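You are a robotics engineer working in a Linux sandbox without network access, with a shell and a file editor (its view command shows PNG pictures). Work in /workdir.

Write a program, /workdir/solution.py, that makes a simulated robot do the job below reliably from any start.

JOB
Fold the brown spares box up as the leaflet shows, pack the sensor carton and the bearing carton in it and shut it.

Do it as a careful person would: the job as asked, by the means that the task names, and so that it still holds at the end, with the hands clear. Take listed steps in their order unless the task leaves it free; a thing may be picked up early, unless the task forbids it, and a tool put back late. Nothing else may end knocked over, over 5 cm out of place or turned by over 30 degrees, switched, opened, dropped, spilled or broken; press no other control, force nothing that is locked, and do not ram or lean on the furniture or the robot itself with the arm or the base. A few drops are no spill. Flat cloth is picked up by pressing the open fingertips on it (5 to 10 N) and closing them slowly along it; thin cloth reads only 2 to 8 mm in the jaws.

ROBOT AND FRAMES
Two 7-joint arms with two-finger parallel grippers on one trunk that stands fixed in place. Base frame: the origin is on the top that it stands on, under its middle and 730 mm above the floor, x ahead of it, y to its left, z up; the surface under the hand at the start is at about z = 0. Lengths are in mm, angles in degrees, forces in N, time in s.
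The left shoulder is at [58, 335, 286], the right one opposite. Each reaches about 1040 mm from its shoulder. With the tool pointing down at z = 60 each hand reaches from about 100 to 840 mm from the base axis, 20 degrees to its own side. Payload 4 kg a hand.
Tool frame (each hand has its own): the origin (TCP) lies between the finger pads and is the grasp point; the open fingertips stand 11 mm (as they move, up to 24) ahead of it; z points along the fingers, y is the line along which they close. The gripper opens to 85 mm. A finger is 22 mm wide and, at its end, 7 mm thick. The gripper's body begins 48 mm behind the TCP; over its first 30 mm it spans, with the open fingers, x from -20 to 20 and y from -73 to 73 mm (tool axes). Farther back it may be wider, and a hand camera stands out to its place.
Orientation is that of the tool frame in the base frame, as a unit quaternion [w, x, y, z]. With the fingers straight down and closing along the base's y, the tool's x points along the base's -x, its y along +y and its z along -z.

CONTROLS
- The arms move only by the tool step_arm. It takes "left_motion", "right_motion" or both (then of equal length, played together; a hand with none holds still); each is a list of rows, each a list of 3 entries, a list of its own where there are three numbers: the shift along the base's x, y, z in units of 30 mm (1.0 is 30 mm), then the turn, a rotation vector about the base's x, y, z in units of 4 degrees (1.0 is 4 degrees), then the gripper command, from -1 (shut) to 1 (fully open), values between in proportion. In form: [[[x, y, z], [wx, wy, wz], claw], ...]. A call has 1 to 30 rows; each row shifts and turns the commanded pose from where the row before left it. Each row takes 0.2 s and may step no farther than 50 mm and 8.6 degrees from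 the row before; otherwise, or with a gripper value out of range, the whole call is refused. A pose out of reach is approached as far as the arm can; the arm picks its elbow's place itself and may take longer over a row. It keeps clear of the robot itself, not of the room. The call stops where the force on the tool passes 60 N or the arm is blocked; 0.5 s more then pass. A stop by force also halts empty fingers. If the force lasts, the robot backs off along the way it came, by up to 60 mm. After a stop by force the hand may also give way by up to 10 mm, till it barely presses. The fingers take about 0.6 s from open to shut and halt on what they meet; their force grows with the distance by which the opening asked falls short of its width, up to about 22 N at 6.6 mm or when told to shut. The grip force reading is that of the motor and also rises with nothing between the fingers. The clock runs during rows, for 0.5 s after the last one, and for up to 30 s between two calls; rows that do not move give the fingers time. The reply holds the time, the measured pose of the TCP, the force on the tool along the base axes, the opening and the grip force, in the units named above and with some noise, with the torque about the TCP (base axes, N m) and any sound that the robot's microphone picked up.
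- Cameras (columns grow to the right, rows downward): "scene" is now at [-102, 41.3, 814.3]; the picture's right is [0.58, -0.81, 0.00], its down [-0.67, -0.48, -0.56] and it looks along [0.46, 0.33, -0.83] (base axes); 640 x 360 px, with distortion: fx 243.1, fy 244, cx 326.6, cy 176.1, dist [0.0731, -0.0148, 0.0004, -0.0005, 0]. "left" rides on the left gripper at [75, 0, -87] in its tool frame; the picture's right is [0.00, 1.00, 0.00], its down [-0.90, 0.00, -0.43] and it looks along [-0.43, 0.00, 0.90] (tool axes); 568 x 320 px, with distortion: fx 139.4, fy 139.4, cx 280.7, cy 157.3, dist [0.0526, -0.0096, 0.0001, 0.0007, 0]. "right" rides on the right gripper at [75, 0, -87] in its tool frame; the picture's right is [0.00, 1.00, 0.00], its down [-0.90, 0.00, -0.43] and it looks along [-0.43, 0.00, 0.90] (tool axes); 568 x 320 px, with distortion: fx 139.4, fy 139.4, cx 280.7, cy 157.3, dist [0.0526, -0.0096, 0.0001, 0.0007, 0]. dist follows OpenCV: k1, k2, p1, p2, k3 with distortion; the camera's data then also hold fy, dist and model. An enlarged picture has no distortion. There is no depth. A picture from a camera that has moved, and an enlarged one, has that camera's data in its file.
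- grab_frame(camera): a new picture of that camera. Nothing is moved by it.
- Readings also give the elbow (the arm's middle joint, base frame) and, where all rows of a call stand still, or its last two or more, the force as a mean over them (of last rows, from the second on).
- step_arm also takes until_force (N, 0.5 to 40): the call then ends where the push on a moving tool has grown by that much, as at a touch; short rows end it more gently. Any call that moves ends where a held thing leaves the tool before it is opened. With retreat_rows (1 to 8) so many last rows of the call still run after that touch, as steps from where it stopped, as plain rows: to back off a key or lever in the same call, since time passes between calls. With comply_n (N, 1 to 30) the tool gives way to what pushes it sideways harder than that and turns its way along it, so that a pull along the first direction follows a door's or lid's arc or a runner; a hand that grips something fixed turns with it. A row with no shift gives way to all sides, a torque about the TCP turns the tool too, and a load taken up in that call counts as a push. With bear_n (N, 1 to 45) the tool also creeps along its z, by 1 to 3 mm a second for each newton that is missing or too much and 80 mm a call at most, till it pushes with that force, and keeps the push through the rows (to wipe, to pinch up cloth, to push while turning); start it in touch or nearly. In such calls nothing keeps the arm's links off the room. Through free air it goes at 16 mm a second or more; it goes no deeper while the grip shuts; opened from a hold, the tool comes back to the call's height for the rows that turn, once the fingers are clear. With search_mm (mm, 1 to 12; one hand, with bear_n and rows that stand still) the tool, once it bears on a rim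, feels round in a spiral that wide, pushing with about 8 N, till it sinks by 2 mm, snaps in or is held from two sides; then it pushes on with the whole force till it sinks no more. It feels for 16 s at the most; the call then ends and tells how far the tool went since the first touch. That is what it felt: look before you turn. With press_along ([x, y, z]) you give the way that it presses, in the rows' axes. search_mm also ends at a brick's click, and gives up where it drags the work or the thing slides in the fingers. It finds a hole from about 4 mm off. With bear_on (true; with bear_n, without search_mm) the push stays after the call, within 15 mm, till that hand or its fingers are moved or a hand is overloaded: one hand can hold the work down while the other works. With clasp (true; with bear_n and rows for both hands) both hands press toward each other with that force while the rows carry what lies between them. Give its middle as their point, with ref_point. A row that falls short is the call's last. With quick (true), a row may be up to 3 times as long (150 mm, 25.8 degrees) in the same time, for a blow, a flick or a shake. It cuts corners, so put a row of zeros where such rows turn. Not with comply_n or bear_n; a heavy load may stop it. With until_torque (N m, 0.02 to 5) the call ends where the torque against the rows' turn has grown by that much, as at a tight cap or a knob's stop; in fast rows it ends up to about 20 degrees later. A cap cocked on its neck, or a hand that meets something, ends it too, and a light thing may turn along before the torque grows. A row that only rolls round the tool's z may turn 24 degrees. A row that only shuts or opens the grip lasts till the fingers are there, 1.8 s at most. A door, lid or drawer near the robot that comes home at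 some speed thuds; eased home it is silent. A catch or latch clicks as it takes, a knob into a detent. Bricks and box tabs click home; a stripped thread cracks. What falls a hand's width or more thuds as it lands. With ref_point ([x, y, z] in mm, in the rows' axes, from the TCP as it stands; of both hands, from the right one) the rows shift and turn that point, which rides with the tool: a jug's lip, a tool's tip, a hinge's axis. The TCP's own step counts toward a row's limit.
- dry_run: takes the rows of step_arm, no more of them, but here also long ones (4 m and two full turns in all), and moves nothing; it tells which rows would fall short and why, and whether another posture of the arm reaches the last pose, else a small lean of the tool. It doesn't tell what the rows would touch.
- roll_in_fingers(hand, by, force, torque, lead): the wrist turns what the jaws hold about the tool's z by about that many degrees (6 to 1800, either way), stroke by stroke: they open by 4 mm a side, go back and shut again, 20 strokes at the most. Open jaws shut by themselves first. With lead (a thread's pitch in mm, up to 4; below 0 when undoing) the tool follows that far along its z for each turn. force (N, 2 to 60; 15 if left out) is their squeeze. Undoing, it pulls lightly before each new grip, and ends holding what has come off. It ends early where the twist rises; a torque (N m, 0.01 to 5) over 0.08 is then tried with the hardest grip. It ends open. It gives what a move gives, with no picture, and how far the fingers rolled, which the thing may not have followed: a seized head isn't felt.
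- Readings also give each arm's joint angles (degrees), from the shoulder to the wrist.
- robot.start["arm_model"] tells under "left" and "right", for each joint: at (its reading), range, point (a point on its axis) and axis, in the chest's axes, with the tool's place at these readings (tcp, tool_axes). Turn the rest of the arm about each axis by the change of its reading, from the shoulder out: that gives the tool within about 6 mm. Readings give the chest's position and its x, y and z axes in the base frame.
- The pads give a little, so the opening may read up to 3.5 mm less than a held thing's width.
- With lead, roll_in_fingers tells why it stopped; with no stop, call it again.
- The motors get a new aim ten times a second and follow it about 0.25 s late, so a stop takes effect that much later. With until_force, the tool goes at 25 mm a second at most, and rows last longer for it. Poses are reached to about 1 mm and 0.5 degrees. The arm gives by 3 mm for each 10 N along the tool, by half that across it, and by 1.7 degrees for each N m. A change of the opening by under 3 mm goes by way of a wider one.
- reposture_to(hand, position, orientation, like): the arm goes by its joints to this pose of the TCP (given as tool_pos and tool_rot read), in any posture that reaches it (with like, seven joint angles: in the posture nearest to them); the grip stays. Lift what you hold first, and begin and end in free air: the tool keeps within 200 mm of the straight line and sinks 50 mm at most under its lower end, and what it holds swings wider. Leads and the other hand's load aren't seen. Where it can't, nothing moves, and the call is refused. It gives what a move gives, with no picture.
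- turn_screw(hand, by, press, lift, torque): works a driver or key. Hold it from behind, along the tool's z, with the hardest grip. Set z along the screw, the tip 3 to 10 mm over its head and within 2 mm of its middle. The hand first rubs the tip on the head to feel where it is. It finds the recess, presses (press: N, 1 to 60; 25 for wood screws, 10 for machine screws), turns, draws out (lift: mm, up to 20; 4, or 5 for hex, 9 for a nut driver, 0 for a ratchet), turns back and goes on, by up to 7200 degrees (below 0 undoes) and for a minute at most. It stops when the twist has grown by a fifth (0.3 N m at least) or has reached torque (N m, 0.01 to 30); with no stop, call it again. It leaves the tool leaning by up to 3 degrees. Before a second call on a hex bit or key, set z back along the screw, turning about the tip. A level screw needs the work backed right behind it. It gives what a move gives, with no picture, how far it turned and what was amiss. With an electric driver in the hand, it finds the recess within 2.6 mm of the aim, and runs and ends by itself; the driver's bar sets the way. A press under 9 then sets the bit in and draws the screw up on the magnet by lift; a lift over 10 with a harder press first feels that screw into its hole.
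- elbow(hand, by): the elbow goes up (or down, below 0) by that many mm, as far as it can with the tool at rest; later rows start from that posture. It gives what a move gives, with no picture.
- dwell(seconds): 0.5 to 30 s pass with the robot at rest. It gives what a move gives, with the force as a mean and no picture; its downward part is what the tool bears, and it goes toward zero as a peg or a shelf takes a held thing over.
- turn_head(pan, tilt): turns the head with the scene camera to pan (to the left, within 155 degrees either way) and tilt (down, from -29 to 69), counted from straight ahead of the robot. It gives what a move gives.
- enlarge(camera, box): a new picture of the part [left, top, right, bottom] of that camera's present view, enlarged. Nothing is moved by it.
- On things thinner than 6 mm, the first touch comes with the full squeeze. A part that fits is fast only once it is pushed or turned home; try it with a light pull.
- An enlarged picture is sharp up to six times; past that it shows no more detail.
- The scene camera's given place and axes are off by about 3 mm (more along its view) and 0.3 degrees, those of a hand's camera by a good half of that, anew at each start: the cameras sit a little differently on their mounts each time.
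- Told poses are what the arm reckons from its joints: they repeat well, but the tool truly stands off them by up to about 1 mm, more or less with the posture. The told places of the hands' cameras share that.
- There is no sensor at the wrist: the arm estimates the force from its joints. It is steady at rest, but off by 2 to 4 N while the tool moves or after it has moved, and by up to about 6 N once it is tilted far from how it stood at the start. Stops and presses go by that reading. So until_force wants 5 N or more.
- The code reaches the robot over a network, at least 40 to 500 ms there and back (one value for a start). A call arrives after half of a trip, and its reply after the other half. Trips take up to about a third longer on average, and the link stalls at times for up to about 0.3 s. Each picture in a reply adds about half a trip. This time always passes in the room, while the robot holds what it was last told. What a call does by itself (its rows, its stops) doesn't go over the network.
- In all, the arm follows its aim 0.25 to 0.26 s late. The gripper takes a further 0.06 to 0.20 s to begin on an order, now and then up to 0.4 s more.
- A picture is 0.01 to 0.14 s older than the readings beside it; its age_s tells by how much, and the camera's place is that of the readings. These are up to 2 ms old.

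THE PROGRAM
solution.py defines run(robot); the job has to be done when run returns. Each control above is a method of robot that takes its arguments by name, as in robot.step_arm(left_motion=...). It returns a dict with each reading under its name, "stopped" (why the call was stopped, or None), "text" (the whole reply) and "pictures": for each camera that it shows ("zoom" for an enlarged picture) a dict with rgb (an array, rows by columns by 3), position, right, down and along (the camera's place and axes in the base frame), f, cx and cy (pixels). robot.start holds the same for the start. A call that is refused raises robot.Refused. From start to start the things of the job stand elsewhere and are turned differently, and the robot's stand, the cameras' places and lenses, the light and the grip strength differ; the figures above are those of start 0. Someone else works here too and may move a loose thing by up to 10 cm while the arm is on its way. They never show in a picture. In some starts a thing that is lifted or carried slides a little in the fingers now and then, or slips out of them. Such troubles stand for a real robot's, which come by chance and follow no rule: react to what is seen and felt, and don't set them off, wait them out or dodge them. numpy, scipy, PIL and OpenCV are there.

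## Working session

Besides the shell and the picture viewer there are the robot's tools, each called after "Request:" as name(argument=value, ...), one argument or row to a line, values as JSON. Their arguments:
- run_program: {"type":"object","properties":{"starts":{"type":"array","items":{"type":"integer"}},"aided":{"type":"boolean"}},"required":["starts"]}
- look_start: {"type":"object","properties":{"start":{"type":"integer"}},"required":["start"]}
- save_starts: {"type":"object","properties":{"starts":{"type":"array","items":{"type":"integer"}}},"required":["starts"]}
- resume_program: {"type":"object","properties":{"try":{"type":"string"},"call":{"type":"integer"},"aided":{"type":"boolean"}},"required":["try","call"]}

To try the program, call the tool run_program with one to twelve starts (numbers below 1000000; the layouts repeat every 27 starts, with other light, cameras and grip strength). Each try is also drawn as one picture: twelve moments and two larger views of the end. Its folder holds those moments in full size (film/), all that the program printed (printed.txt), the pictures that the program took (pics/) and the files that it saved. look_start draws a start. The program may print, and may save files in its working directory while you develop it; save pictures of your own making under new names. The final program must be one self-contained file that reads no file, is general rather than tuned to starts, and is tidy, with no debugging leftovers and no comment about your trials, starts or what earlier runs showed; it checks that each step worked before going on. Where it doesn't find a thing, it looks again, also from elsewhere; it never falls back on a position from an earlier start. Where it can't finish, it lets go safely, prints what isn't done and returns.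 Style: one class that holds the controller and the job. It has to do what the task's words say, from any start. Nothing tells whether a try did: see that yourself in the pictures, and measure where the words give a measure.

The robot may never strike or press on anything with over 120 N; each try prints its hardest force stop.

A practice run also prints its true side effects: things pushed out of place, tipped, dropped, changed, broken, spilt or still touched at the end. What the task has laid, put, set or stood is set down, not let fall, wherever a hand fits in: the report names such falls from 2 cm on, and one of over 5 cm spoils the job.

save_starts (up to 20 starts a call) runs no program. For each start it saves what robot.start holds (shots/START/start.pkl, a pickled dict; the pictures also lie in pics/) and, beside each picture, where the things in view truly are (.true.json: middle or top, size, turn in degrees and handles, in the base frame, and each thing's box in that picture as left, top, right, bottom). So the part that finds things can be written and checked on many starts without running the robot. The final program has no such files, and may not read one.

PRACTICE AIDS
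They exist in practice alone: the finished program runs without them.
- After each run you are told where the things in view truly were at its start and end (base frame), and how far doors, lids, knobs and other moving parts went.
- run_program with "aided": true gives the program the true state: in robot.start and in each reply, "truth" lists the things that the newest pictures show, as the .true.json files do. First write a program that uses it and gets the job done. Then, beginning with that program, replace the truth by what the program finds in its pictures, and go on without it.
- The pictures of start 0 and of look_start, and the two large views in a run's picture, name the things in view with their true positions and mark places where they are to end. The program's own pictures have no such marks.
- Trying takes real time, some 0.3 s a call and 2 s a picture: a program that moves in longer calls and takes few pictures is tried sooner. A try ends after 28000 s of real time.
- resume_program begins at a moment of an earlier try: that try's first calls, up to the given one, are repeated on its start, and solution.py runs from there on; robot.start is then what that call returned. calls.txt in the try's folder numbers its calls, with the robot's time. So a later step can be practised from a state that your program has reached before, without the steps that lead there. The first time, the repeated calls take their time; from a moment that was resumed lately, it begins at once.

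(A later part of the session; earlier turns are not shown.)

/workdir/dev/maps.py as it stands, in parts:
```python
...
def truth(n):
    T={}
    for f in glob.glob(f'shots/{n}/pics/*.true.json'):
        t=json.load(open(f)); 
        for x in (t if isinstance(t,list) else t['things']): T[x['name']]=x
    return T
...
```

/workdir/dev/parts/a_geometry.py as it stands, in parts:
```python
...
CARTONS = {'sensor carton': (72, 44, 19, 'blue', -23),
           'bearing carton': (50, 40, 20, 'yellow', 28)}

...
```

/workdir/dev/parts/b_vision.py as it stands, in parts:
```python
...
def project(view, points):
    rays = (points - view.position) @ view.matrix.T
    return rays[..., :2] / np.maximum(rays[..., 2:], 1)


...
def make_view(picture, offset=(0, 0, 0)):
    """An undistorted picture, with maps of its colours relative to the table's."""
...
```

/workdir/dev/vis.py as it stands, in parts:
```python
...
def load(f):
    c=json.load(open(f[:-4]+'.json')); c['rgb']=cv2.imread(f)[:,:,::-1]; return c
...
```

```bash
        """Slides the box by its front wall, which the left hand keeps hold of."""
        self.look('right')
        for _ in range(3):
            self.look('left')
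            if self.pinch():
                position, axes = self.aim['left']
                end = place(goal, unplace(self.box, position)), turn(UP, goal[2] - self.box[2]) @ axes, None
                if self.go('left', end, step=10, twist=3):
                    self.box = np.array(goal, float)
                    self.look('right')
                    if np.linalg.norm(self.box - goal) < 6:
                        return
            self.unpinch()
        raise RuntimeError('the box could not be moved by its front wall')

    # --------------------------------------------------------------- folding

    def bite(self, hand, hinge, outward, length, axes):
        """Lifts a flat panel by the friction of a finger on its edge. Gives how far out the edge was felt."""
        contact = toe(axes, outward)

        def on_table(distance, height=-1.2):
            return self.at(hinge + outward * distance + UP * height, axes, contact, 0)

        self.travel({hand: on_table(length + 9, 8)})
        for deeper in range(3):
            self.go(hand, on_table(length + 8), on_table(length + 2), on_table(length - 7 - deeper), step=4)
            felt = (self.tip(hand, contact) - hinge) @ outward + CARD / 2 - length
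            self.go(hand, *[on_table(felt + length * cos(angle) - 8.5 - deeper + angle / 12, length * sin(angle) - 1.2)
                            for angle in (*np.arange(0, 20, 1.5), *np.arange(20, 36, 3))], step=5)
            lifted = self.force(hand) @ outward > 3.5
            if lifted:
                self.wait(1)
            self.shift(hand, outward * (length * (1 - cos(35)) + 10), step=15)
            if lifted:
                return felt
            self.go(hand, on_table(length + 9, 8))
        return None

    def sweep(self, hand, hinge, outward, length, axes, end):
        """Pushes a lifted panel over to an angle and holds it there till the crease has set."""
        contact = toe(axes, outward)

        def ray(angle):
            return outward * cos(angle) + UP * sin(angle)

        def behind(angle):
            lean = np.interp(angle, [25, 80], [0, 20])
            overlap = np.interp(angle, [45, 90, 110, 140], [length * sin(12), length / 3, length / 3, 9])
            point = (hinge + UP * CARD / 2 + length * ray(angle) + CARD / 2 * ray(angle - 90)
                     - overlap * ray(max(angle, 90 - lean)) - outward * np.interp(angle, [12, 60], [3.5, 0]))
            return self.at(point, turn(np.cross(UP, outward), lean) @ axes, contact)

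        self.travel({hand: self.at(hinge + outward * (length + 9) + UP * 8, axes, contact, 0)},
                    0 if self.aim[hand][0][2] < 80 else 100)
        self.go(hand, self.at(hinge + outward * (length + 8) - UP * 1.2, axes, contact), step=12)
        self.go(hand, *map(behind, (*range(12, 40, 4), *np.linspace(40, min(end, 135), 14))), step=8)
        if end > 135:
            self.go(hand, *map(behind, range(142, end + 1, 7)), step=3)
        self.wait(5)
        self.go(hand, *map(behind, np.linspace(end, min(105, end - 45), 5)), step=15)
        self.shift(hand, outward * 35 + UP * 10, step=15)

    def fold(self, hand, name, middle, length, axes, end, folded):
        """Folds a panel that lies on the table. Folded tells where the hinges then come to rest."""
        hinge, outward = np.array([*middle, 0.]), PANELS[name][2]
        for attempt in range(4):
            felt = self.bite(hand, hinge, outward, length, axes) if self.angles[name] < 25 else 0
            if felt is not None or attempt:
                self.sweep(hand, hinge + outward * (felt or 0), outward, length, axes, end)
            self.look(hand, [{name: 0}, {name: 30}, folded])
            if self.angles[name] == folded[name]:
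                return
        raise RuntimeError(f'the {name} does not stay up')

    def fold_sides(self):
        """Each side is bent right over, so that it springs back to upright. That splays its ears."""
        for hand, sign in SIGN.items():
            self.hold(OTHER[hand], -32 * sign, 0)
            self.fold(hand, f'{hand} side', (86.3 * sign, 0), 48, attitude(0), 170,
                      {f'{hand} side': 94, f'{hand} front ear': -43, f'{hand} back ear': -43})

    def fold_ear(self, hand, end, height, lean):
        """Sweeps an ear round the corner of its side and well past square."""
        name = f'{hand} {end} ear'
        out, ahead = U * SIGN[hand], PANELS[name][2]

        def behind(angle):
            along, normal = ahead * cos(angle) - out * sin(angle), out * cos(angle) + ahead * sin(angle)
            gap = CARD / 2 + 8 * abs(sin(angle)) + 10 * abs(cos(angle))
            return self.at(out * 86.3 + ahead * 63 + UP * height + along * 30 + normal * gap, attitude(0, lean), opening=0)

        for _ in range(3):
            self.travel({hand: behind(-65)}, 85)
            self.go(hand, *map(behind, range(-50, 141, 10)), step=10)
            self.wait(4)
            self.go(hand, *map(behind, range(140, 59, -20)), (behind(60)[0] + 55 * UP, None, None), step=15)
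            self.look(hand, [{name: angle} for angle in (-43, 0, 30, 84)])
            if self.angles[name] == 84:
                self.angles[f'{hand} side'] = 90
                return
        raise RuntimeError(f'the {name} does not stay in')

    def square_side(self, hand):
        """Pushes a side in till its front ear lies on the floor of the box."""
        sign = SIGN[hand]

        def outside(angle):
            return self.at([sign * (87.8 + 34 * cos(angle)), -20, 35], attitude(0, (5 * sign, 0)),
                           [-FINGER_HALF_WIDTH * sign, 0, finger_length(0)], 0)

        self.travel({hand: outside(62)}, 85)
        self.go(hand, outside(93), outside(93), outside(62), step=4)

    def fold_front_ears(self):
        for hand in reversed(HANDS):
            if self.pressing != OTHER[hand]:
                self.hold(OTHER[hand], -32 * SIGN[hand], 0)
            self.fold_ear(hand, 'front', 8, (7 * SIGN[hand], -7))
            self.square_side(hand)

    def roll_front(self):
        """With the inner wall's edge between the open jaws, rolls the three front panels up and over."""
        def jaws(v, z, lean, opening):
            axes = attitude(0, (0, -lean))
            return self.at([10, v, z], axes, [0, np.sign(axes[1, 1]) * opening / 2, finger_length(opening)], opening)

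        self.travel({'left': jaws(-181, 25, 27, 50)})
        self.go('left', jaws(-181, -22, 27, 50), jaws(-158, -22, 31, 50), step=15)
        for way in ((-152, 5, 33, 50), (-140, 22, 33, 50), (-117, 45, 36, 50), (-92, 64, 42, 50), (-68, 74, 48, 50),
                    (-45, 72, 48, 50), (-32, 58, 38, 47), (-28, 42, 22, 44), (-34, 26, 8, 35), (-45, 18, 0, 23)):
            self.go('left', jaws(*way), step=8, twist=3)
        self.go('left', jaws(-58, 18, 0, 10), step=8)

    def lock_front(self):
        """Squeezes the wall while lifting it, so that its tabs clear the floor, then presses them home."""
        self.grip('left', 0)
        for _ in range(9):
            self.shift('left', [0, -0.9, 2])
            if self.width('left') < 11:
                break
        squeezed = self.width('left') < 12.5
        self.shift('left', [0, 0, 21 - self.tip('left', [0, 0, finger_length(0)])[2]], step=2.5)
        self.grip('left', 25)
        self.shift('left', [0, 0, 60])
        if not squeezed:
            return False
        self.heard = ''
        self.travel({'left': self.at([10, -59, 58], attitude(0), opening=0)}, 0)
        self.go('left', *[self.at([10, -59, z], attitude(0)) for z in (40, 40, 40)], step=3)
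        self.shift('left', [0, 0, 44])
        return 'click' in self.heard

    def fold_front(self):
        self.hold('right', -10, 30, (-10, 20), 90)
        self.roll_front()
        for _ in range(3):
            locked = self.lock_front()
            self.look('left', [{}, FRONT_ROLLED])
            if not self.angles['front wall']:
                self.roll_front()
            elif locked:
                return
            else:
                self.travel({'left': self.at([10, -56, 20], attitude(0), opening=45)})
        raise RuntimeError('the tabs of the front wall do not click home')

    def fold_back_ears(self):
        wrists = [('left', (115, 69)), ('left', (110, 50)), ('right', (-40, 345))]
        self.slide_to(self.best_place((400, 245, 92), (self.table_edge - 125, self.table_edge - 55), wrists))
        self.unpinch()
        for hand in reversed(HANDS):
            self.hold(OTHER[hand], -25 * SIGN[hand], -10)
            self.fold_ear(hand, 'back', 14, (10, -8) if hand == 'left' else (-7, 7))

    def crease_lid(self):
        """The flap is left short of square: its spring against the front wall keeps the lid shut."""
        self.hold('right', -35, 150)
        self.fold('left', 'left wing', (82, 172), 40, attitude(0, (0, -18)), 177, {'left wing': 101})
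        self.hold('left', 25, 135, (15, -15))
        self.fold('right', 'right wing', (-82, 185), 40, attitude(0), 177, {'right wing': 101})
        self.hold('left', -25, 140, (20, -20))
        self.fold('right', 'flap', (-30, 238), 39, attitude(90), 115, {'flap': 61})

    def lift_lid(self):
        """Breaks the back wall's crease by lifting lid and wall as one, held by a wing."""
        axes = turn(V, 7) @ attitude(90, (0, 35))
        hinge, wing = np.array([-82, 66.5, CARD / 2]), turn(V, 7) @ [0, 108, 31]

        def on_wing(angle, back=0, opening=None):
            swing = turn(U, angle)
            return self.at(hinge + swing @ (wing - axes[:, 2] * back), swing @ axes, [0, 0, 0], opening)

        self.travel({'right': on_wing(0, 45, 36)}, 110)
        self.go('right', on_wing(0), step=15)
        self.grip('right', 0)
        lifted = self.width('right') > 1.5 and self.go('right', *map(on_wing, range(3, 60, 3)))
        if lifted:
            self.wait(3)
        self.grip('right', 30)
        position, tool = self.aim['right']
        self.go('right', (position - 45 * tool[:, 2], None, None))

    def behind_lid(self, wall):
        """The right finger under the lid's far edge, with the lid in line with the back wall."""
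        axes = attitude(90, (-10, np.interp(wall, [10, 45], [19, 25])))
        point = on_lid(-30, wall, 0, 124.5) - 25 * np.array([0, sin(25), cos(25)])
        if wall == 0:
            point = [-30, 251, 8]
        return self.at(point, axes, toe(axes, V), 0)

    def against_lid(self, wall, lid, along, lean=25, share=0, opening=0):
        """The right finger on the lid's outside. With share the hand turns from side-on to closing along V."""
        axes = attitude(90 - 90 * share, (12 * share - 12, lean))
        normal = np.array([0, sin(wall + lid), -cos(wall + lid)])
        facing = np.clip(20 * normal @ axes, -1, 1)
        contact = [-FINGER_HALF_WIDTH * facing[0], -(6 + opening / 2) * facing[1], finger_length(opening)]
        return self.at(on_lid(20 * share - 30, wall, lid, along), axes, contact, opening)

    def raise_back_wall(self):
        wrists = [('right', (-86, 358)), ('right', (-10, 294))]
        self.slide_to(self.best_place((385, 255, 105), (self.table_edge - 135, self.table_edge - 70), wrists))
        for _ in range(4):
            if not self.angles['back wall']:
                self.lift_lid()
            else:
                self.travel({'right': self.behind_lid(0)}, 170)
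                self.go('right', *map(self.behind_lid, range(10, 66, 5)), step=10)
                self.go('right', self.against_lid(75, 5, 90), self.against_lid(85, 8, 75), self.against_lid(93, 12, 60), step=8)
                self.wait(5)
                self.go('right', self.against_lid(75, 0, 85), *map(self.behind_lid, range(60, 19, -10)), step=15)
            self.look('right', [{'back wall': angle} for angle in (0, 15, 25, 37, 45, 53)], 220)
            if self.angles['back wall'] > 30:
                self.unpinch()
                return
        raise RuntimeError('the back wall does not stay up')

    # --------------------------------------------------------------- packing

    def in_box(self, pose, margin):
        u, v, _ = unplace(self.box, np.array([pose[0], pose[1], 0]))
        return abs(u) < 85 + margin and abs(v) < 62 + margin

    def locate(self, name, near=None):
        """Measures a carton from straight above, after finding it from farther up if need be."""
        overviews = [(330, 525, 260), (330, 330, 280), (220, 600, 260), (400, 200, 280)]
        for _ in range(10):
            if near is None and overviews:
                self.travel({'left': (np.array(overviews.pop(0), float), attitude(90), 0)}, 200)
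            elif near is not None:
                outward = azimuth(near[:2] - SHOULDER['left'][:2])
                axes = attitude(outward, reachable_lean('left', near[:2] - 20 * turn(UP, outward)[:2, 0]))
                self.travel({'left': touching([*near[:2], 215], axes, [75, 0, -87], OPEN)}, 130)
            else:
                break
            view = self.view('left')
            carton = find_carton(view, name, CARD if near is not None and self.in_box(near, 0) else 0)
            if carton and near is not None and carton.misfit < 9 and np.linalg.norm((carton.pose - near)[:2]) < 15:
                return carton.pose
            near = carton.pose if carton else None
        raise RuntimeError(f'the {name} is not to be seen')

    def pick(self, name, pose):
        """Grips a carton across its length. False if it has been moved or the grip missed."""
        length = CARTONS[name][0]
        outward = azimuth(pose[:2] - SHOULDER['left'][:2])
        camera = outward + (pose[2] - outward) % 180 - 90
        cramped = np.linalg.norm(pose[:2] - SHOULDER['left'][:2]) < WRIST_NEAREST
        axes = attitude(camera, reachable_lean('left', pose[:2]) if cramped else (0, 0))
        opening = min(OPEN, length + 20)
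        height = 5 + CARD * self.in_box(pose, 0) + abs(axes[2, :2]) @ [FINGER_HALF_WIDTH, opening / 2]

        def over(rise):
            return touching([*pose[:2], height + rise], axes, [0, 0, finger_length(length - 6)], opening)

        self.travel({'left': over(55)}, 110)
        again = find_carton(self.view('left'), name)
        if again and np.linalg.norm((again.pose - pose)[:2]) > 12:
            return False
        self.go('left', over(25), step=15)
        if self.go('left', over(0), step=5, until_force=10):
            self.grip('left', 0)
            if abs(self.width('left') - length + 1.5) < 5:
                if not cramped:
                    self.carrying = name
                    return True
                ahead = np.sqrt((WRIST_NEAREST + 15) ** 2 - (pose[1] - SHOULDER['left'][1]) ** 2)
                self.go('left', (self.aim['left'][0] + U * (SHOULDER['left'][0] + ahead - pose[0]), None, None), step=10)
            self.grip('left', opening)
        self.shift('left', [0, 0, 60])
        return False

    def put(self, name):
        """Carries the carton low to the box, lifts it over the side and sets it down on the floor."""
        length, _, _, _, v = CARTONS[name]
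        axes, level = attitude(-90), self.aim['left'][0][2]
        start = unplace(self.box, self.aim['left'][0])
        legs = [(self.at([0, v, level + 66], axes, [0, 0, 0]), level + 66)]
        if start[0] > 200:
            legs.insert(0, (self.at([195, np.clip(start[1], -40, 60), level + 36], axes, [0, 0, 0]), level + 36))
        for goal, height in legs:
            if not self.go('left', *self.route('left', goal, height), step=25) or self.width('left') < length - 10:
                break
        else:
            self.shift('left', [0, 0, -40], step=10)
            self.shift('left', [0, 0, -30], step=3, until_force=7)
        if self.width('left') > length - 10 and self.aim['left'][0][2] > level + 30:
            raise RuntimeError(f'the way of the {name} is blocked')
        self.grip('left', min(OPEN, length + 12))
        self.carrying = None
        self.shift('left', [0, 0, 70], step=20)

    def pack(self, name):
        length, width, *_ = CARTONS[name]
        corners = np.array([(1, 1, 0), (1, -1, 0), (-1, -1, 0), (-1, 1, 0)]) * (length / 2, width / 2, 0)
        near = None
        for _ in range(7):
            self.look('left', height=190)
            pose = self.locate(name, near)
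            u, v, _ = unplace(self.box, place(pose, corners)).T
            if abs(u).max() < 76 and -52 < v.min() and v.max() < 57:
                return
            near = pose
            if self.pick(name, pose):
                self.put(name)
                near = self.measured('left')[0]
        raise RuntimeError(f'the {name} could not be set into the box')

    # -------------------------------------------------------------- shutting

    def astride(self, lid, back=0):
        """One right finger behind the back wall and the other on the lid."""
        slope = 90 - lid
        axes = attitude(0, (0, slope + np.degrees(np.arcsin((12 * cos(slope) - 1.5 * sin(slope)) / OPEN))))
        return self.at([-10, 68 + back, 38], axes, [0, OPEN / 2 * np.sign(axes[1, 1]), finger_length(OPEN)], OPEN)

    def on_flap(self, lid, flap, along=25, off=CARD / 2):
        """Both left fingertips on the outside of the flap."""
        slope = 90 + lid + flap
        point = on_lid(0, 90, lid, 124.5, 0) + [0, along * cos(slope) + off * sin(slope), along * sin(slope) - off * cos(slope)]
        return self.at(point, attitude(-90, (0, -20)), [-FINGER_HALF_WIDTH, 0, finger_length(OPEN)], OPEN)

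    def lower_lid(self):
        """The left hand steadies the box while the right one stands the back wall up and tips the lid forward."""
        self.travel({'left': self.at([0, -61, 62], attitude(-90, (0, -35)), [-FINGER_HALF_WIDTH, 0, finger_length(OPEN)], OPEN)})
        self.bear('left', 12)
        self.look('right', height=220)
        self.travel({'right': self.behind_lid(20)}, 220)
        self.go('right', *map(self.behind_lid, range(25, 66, 5)), step=12)
        self.go('right', *[self.against_lid(*way) for way in ((80, 8, 85), (92, 15, 70), (92, 35, 65, 22), (92, 48, 65, 22))], step=7)
        self.go('right', *[self.against_lid(91, 48, 65, 22 + 8 * share, share) for share in np.linspace(0, 1, 13)])
        self.go('right', *[self.against_lid(91, 48, 65 + 20 * share, 30, 1, OPEN * share) for share in np.linspace(0, 1, 9)])
        self.go('right', self.astride(52, 6), self.astride(54), step=6, twist=3)
        self.go('right', self.astride(62), twist=2)
        self.release([0, -35, 25])

    def tuck_flap(self):
        """The left hand bends the flap in behind the front wall, and the right one presses the lid home."""
        self.go('left', self.on_flap(62, 55, off=25), self.on_flap(62, 55), step=12)
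        self.go('left', *[self.on_flap(62, flap) for flap in range(60, 126, 5)], step=4)
        lids = np.linspace(63, 75, 7)
        self.move({'left': [self.on_flap(lid, 124, 22) for lid in lids], 'right': [self.astride(lid) for lid in lids]})
        self.shift('left', [0, -30, 15], step=6)
        self.shift('left', [40, -20, 60])
        for lid in (80, 85, 90):
            self.go('right', self.astride(lid), self.astride(lid), twist=2)
            if self.force('right')[2] > 15:
                break
        self.wait(5)
        self.go('right', self.astride(74), self.astride(74, 12), step=3, twist=2)
        self.shift('right', [0, 60, 130], step=15)

    def shut(self):
        states = [{'back wall': 89, 'lid': 92, 'flap': 90, 'left wing': 90, 'right wing': 90}]
        states += [{'back wall': wall, 'lid': lid, 'flap': 60, 'left wing': 95, 'right wing': 95}
                   for wall, lid in ((86, 82), (80, 72), (65, 60), (52, 52), (50, 25), (45, 0))]
        for _ in range(3):
            self.look('left', height=220)
            self.lower_lid()
            self.tuck_flap()
            self.wait(3)
            self.look('right', states, 220)
            angles = self.look('left', states, 220).angles
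            if angles['back wall'] + angles['lid'] > 174:
                return
        raise RuntimeError('the lid does not stay shut')


def run(robot):
    BoxPacker(robot).run()
E
python3 - <<'E'
s=open('/workdir/dev/parts/a_geometry.py').read()
s=s.replace("EAR = np.array","FRONT_ROLLED = {'front wall': 89.5, 'wall top': 86, 'inner wall': 94}\nEAR = np.array")
open('/workdir/dev/parts/a_geometry.py','w').write(s)
E
cat > dev/t_start.py <<'E'
import sys,pickle,time; sys.path.insert(0,'dev')
exec(open('dev/parts/a_geometry.py').read()+open('dev/parts/b_vision.py').read())
from maps import truth
np.set_printoptions(precision=1,suppress=True,linewidth=200)
E=[]
for n in map(int,sys.argv[1:]) if sys.argv[1:] else range(27):
    s=pickle.load(open(f'shots/{n}/start.pkl','rb')); TT=truth(n); b=TT['brown spares box']; T=np.array([*b['centre'][:2],b['yaw']])
    vs={k:make_view(p) for k,p in s['pictures'].items()}
    e=lambda p:np.array([*(p-T)[:2],wrap(p[2]-T[2])])
    o=f'{n} edge {find_table_edge([vs["left"],vs["right"]])}'
    for k in HANDS:
        r=fit_box([vs[k]],T+[3,-3,1],{}); o+=f' | {k} {e(r.pose)} {r.share:.2f}'; E.append(e(r.pose))
    for c in CARTONS:
        r=find_carton(vs['left'],c); o+=f' {c[0]}:'+(f"{r.pose[:2]-TT[c]['centre'][:2]} m{r.misfit:.0f}" if r else 'None')
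    print(o)
print(np.mean(E,0),np.std(E,0))
E
python3 dev/t_start.py 2>&1 | tail -40
```

```text
0 edge 458.0 | left [-0.3 -0.3 -0.4] 0.72 | right [-2.2  0.9 -0.1] 0.91 s:None b:None
1 edge 462.0 | left [-0.6 -4.2  0.1] 0.74 | right [ 0.4 -0.7  0.2] 0.92 s:[-2.3 -1.8] m1 b:None
2 edge 458.0 | left [ 1.6 -4.  -0.1] 0.75 | right [-3.8 -0.5 -0.5] 0.89 s:None b:None
3 edge 456.0 | left [-3.6  1.5 -0.3] 0.58 | right [-1.  -0.4 -0.1] 0.88 s:[-16.  13.] m9 b:None
4 edge 508.0 | left [ 1.  -6.6  0.3] 0.85 | right [-1.3  3.5  0.1] 0.87 s:[-26.2   2.8] m10 b:[-1.2 17. ] m17
5 edge 512.0 | left [1.1 3.1 0.3] 0.81 | right [ 1.6 -3.   0. ] 0.79 s:[-31.9  -1.5] m29 b:None
6 edge 460.0 | left [2.  0.4 0.1] 0.64 | right [-0.5  1.   0.2] 0.86 s:[-6.2  1.8] m4 b:None
7 edge 460.0 | left [-0.3 -3.   0.3] 0.75 | right [-2.1 -3.2  1.1] 0.82 s:[-17.2   5.4] m12 b:None
8 edge 492.0 | left [ 0.3 -3.   0.2] 0.84 | right [ 0.5 -0.6  0.2] 0.88 s:[-2.7 -2.8] m8 b:None
9 edge 460.0 | left [1.6 1.6 0.6] 0.68 | right [ 2.2 -1.5  0.3] 0.87 s:[-21.    3.9] m14 b:None
10 edge 308.0 | left [ 2.8  0.4 -0.5] 0.87 | right [ 0.9  0.2 -0.2] 0.83 s:[2.3 4.2] m6 b:None
11 edge 460.0 | left [-1.8  5.1  0.1] 0.91 | right [-0.5  0.1 -0.2] 0.89 s:[-1.6  3.8] m4 b:None
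12 edge 462.0 | left [ 3.3 -0.8  0.1] 0.83 | right [ 0.1 -2.8 -0.1] 0.82 s:[3.4 1.1] m3 b:None
13 edge 460.0 | left [1.8 1.2 0.1] 0.64 | right [ 0.5 -0.7 -0.1] 0.81 s:[-0.8  3.4] m3 b:None
14 edge 460.0 | left [1.4 1.  0.7] 0.87 | right [-1.  -4.5  0.7] 0.66 s:[1.1 0.7] m3 b:None
15 edge 304.0 | left [-1.8 -1.4 -0.2] 0.65 | right [ 1.4 -0.2 -0.5] 0.57 s:[-19.6  11.1] m8 b:None
16 edge 462.0 | left [ 5.2  3.2 -0.1] 0.84 | right [-2.1 -4.2 -0.9] 0.62 s:None b:[-8.2 21. ] m16
17 edge 462.0 | left [ 2.7  2.6 -0. ] 0.75 | right [-2.5  0.4 -0.1] 0.89 s:None b:None
18 edge 462.0 | left [-0.1  0.1  0.4] 0.75 | right [0.3 1.3 0.9] 0.84 s:None b:None
19 edge 364.0 | left [ 1.2  2.3 -0.4] 0.72 | right [-0.2  0.8  0.4] 0.89 s:[1.1 4.6] m3 b:None
20 edge 462.0 | left [ 0.   0.6 -0.4] 0.62 | right [ 1.   1.2 -0. ] 0.90 s:[0.2 0.2] m4 b:[14.7  9.1] m15
21 edge 462.0 | left [-1.  -0.4  0.2] 0.79 | right [ 0.7  2.  -0.3] 0.90 s:[-5.2  4.9] m11 b:None
22 edge 510.0 | left [ 2.  -5.7 -0.5] 0.60 | right [-1.2 -3.1 -0.5] 0.75 s:[-13.8   6.9] m11 b:None
23 edge 458.0 | left [-1.  -1.6 -0.2] 0.72 | right [-1.   0.1 -0.7] 0.85 s:[-18.1   8.6] m9 b:None
24 edge 462.0 | left [-2.3  3.8  0.1] 0.72 | right [ 1.7  1.8 -0.3] 0.91 s:None b:None
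25 edge 334.0 | left [-1.   2.6  0.2] 0.90 | right [-0.2  1.4  0.3] 0.58 s:None b:None
26 edge 466.0 | left [ 2.4 -0.1 -0.1] 0.77 | right [-1.3  3.6 -0.1] 0.81 s:[-17.6   4.2] m21 b:[-9.8 13.5] m19
[ 0.1 -0.2  0. ] [1.8 2.5 0.4]
```

```bash
cd /workdir; ls -la dev/parts; python3 - <<'E'
import sys,pickle; sys.path.insert(0,'dev')
exec(open('dev/parts/a_geometry.py').read()+open('dev/parts/b_vision.py').read())
from maps import truth
tiles=[]
for n in (1,8,10,11,12,13,14,19,25,18):
    s=pickle.load(open(f'shots/{n}/start.pkl','rb')); TT=truth(n); p=s['pictures']['left']; v=make_view(p)
    x,y=project(v,np.array(TT['bearing carton']['centre'])).astype(int)
    x=np.clip(x,22,540); y=np.clip(y,22,290)
    rgb=cv2.undistort(p['rgb'],np.array([[p['f'],0,p['cx']],[0,p['fy'],p['cy']],[0,0,1]]),p['dist'])
    c=lambda a:cv2.resize(a[y-20:y+20,x-20:x+20],None,fx=4,fy=4,interpolation=0)
    g=lambda a:np.repeat(np.clip(np.nan_to_num(c(a)),0,255).astype(np.uint8)[...,None],3,2)
    tiles.append(np.vstack([c(rgb)[...,::-1],g(v.yellow*128),g(v.warmth*100)]))
    w=(slice(y-12,y+12),slice(x-12,x+12)); i=np.nanargmax(v.yellow[w]); print(n,np.nanmax(v.yellow[w]),np.nanmax(v.warmth[w]),rgb[w].reshape(-1,3)[i], 'card yellow',np.nanmedian(v.yellow[abs(v.warmth-1)<0.1]),'shirt',np.nanmedian(v.yellow[v.warmth>2]))
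cv2.imwrite('pics/g.png',np.hstack(tiles))
E
```

```text
total 64
drwxr-xr-x 2 agent agent  4096 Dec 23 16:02 .
drwxr-xr-x 3 agent agent  4096 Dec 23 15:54 ..
-rw-r--r-- 1 agent agent  7172 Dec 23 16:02 a_geometry.py
-rw-r--r-- 1 agent agent 10342 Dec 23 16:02 b_vision.py
-rw-r--r-- 1 agent agent 36641 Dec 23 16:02 c_job.py
1 1.231463 2.371793031692501 [120  92  37] card yellow 0.22185454 shirt 1.231463
8 0.6433989 1.3463495466444197 [175 154  98] card yellow 0.22198506 shirt 0.028378246
10 1.307138 2.503416107922061 [138 110  41] card yellow 0.23037808 shirt 1.2185973
11 0.37961715 0.7406431379772341 [230 224 179] card yellow 0.20525171 shirt 0.045336403
12 0.08168635 0.06146688046662479 [141 134 119] card yellow 0.25309145 shirt nan
13 0.7878462 1.5428763495551183 [151 130  73] card yellow 0.21496612 shirt 0.044554442
14 1.0943902 2.205966151037877 [125  89  32] card yellow 0.23476394 shirt 0.059486542
19 1.2352815 2.407881086522879 [132 105  44] card yellow 0.22529069 shirt 1.1870762
25 0.6686068 1.9029707067152986 [139 104  53] card yellow 0.31526652 shirt 0.081662
18 1.1307517 3.3030751943588204 [159 121  51] card yellow 0.47679335 shirt 0.29339778
numpy/lib/_nanfunctions_impl.py:1214: RuntimeWarning: Mean of empty slice
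  return np.nanmean(a, axis, out=out, keepdims=keepdims)
```

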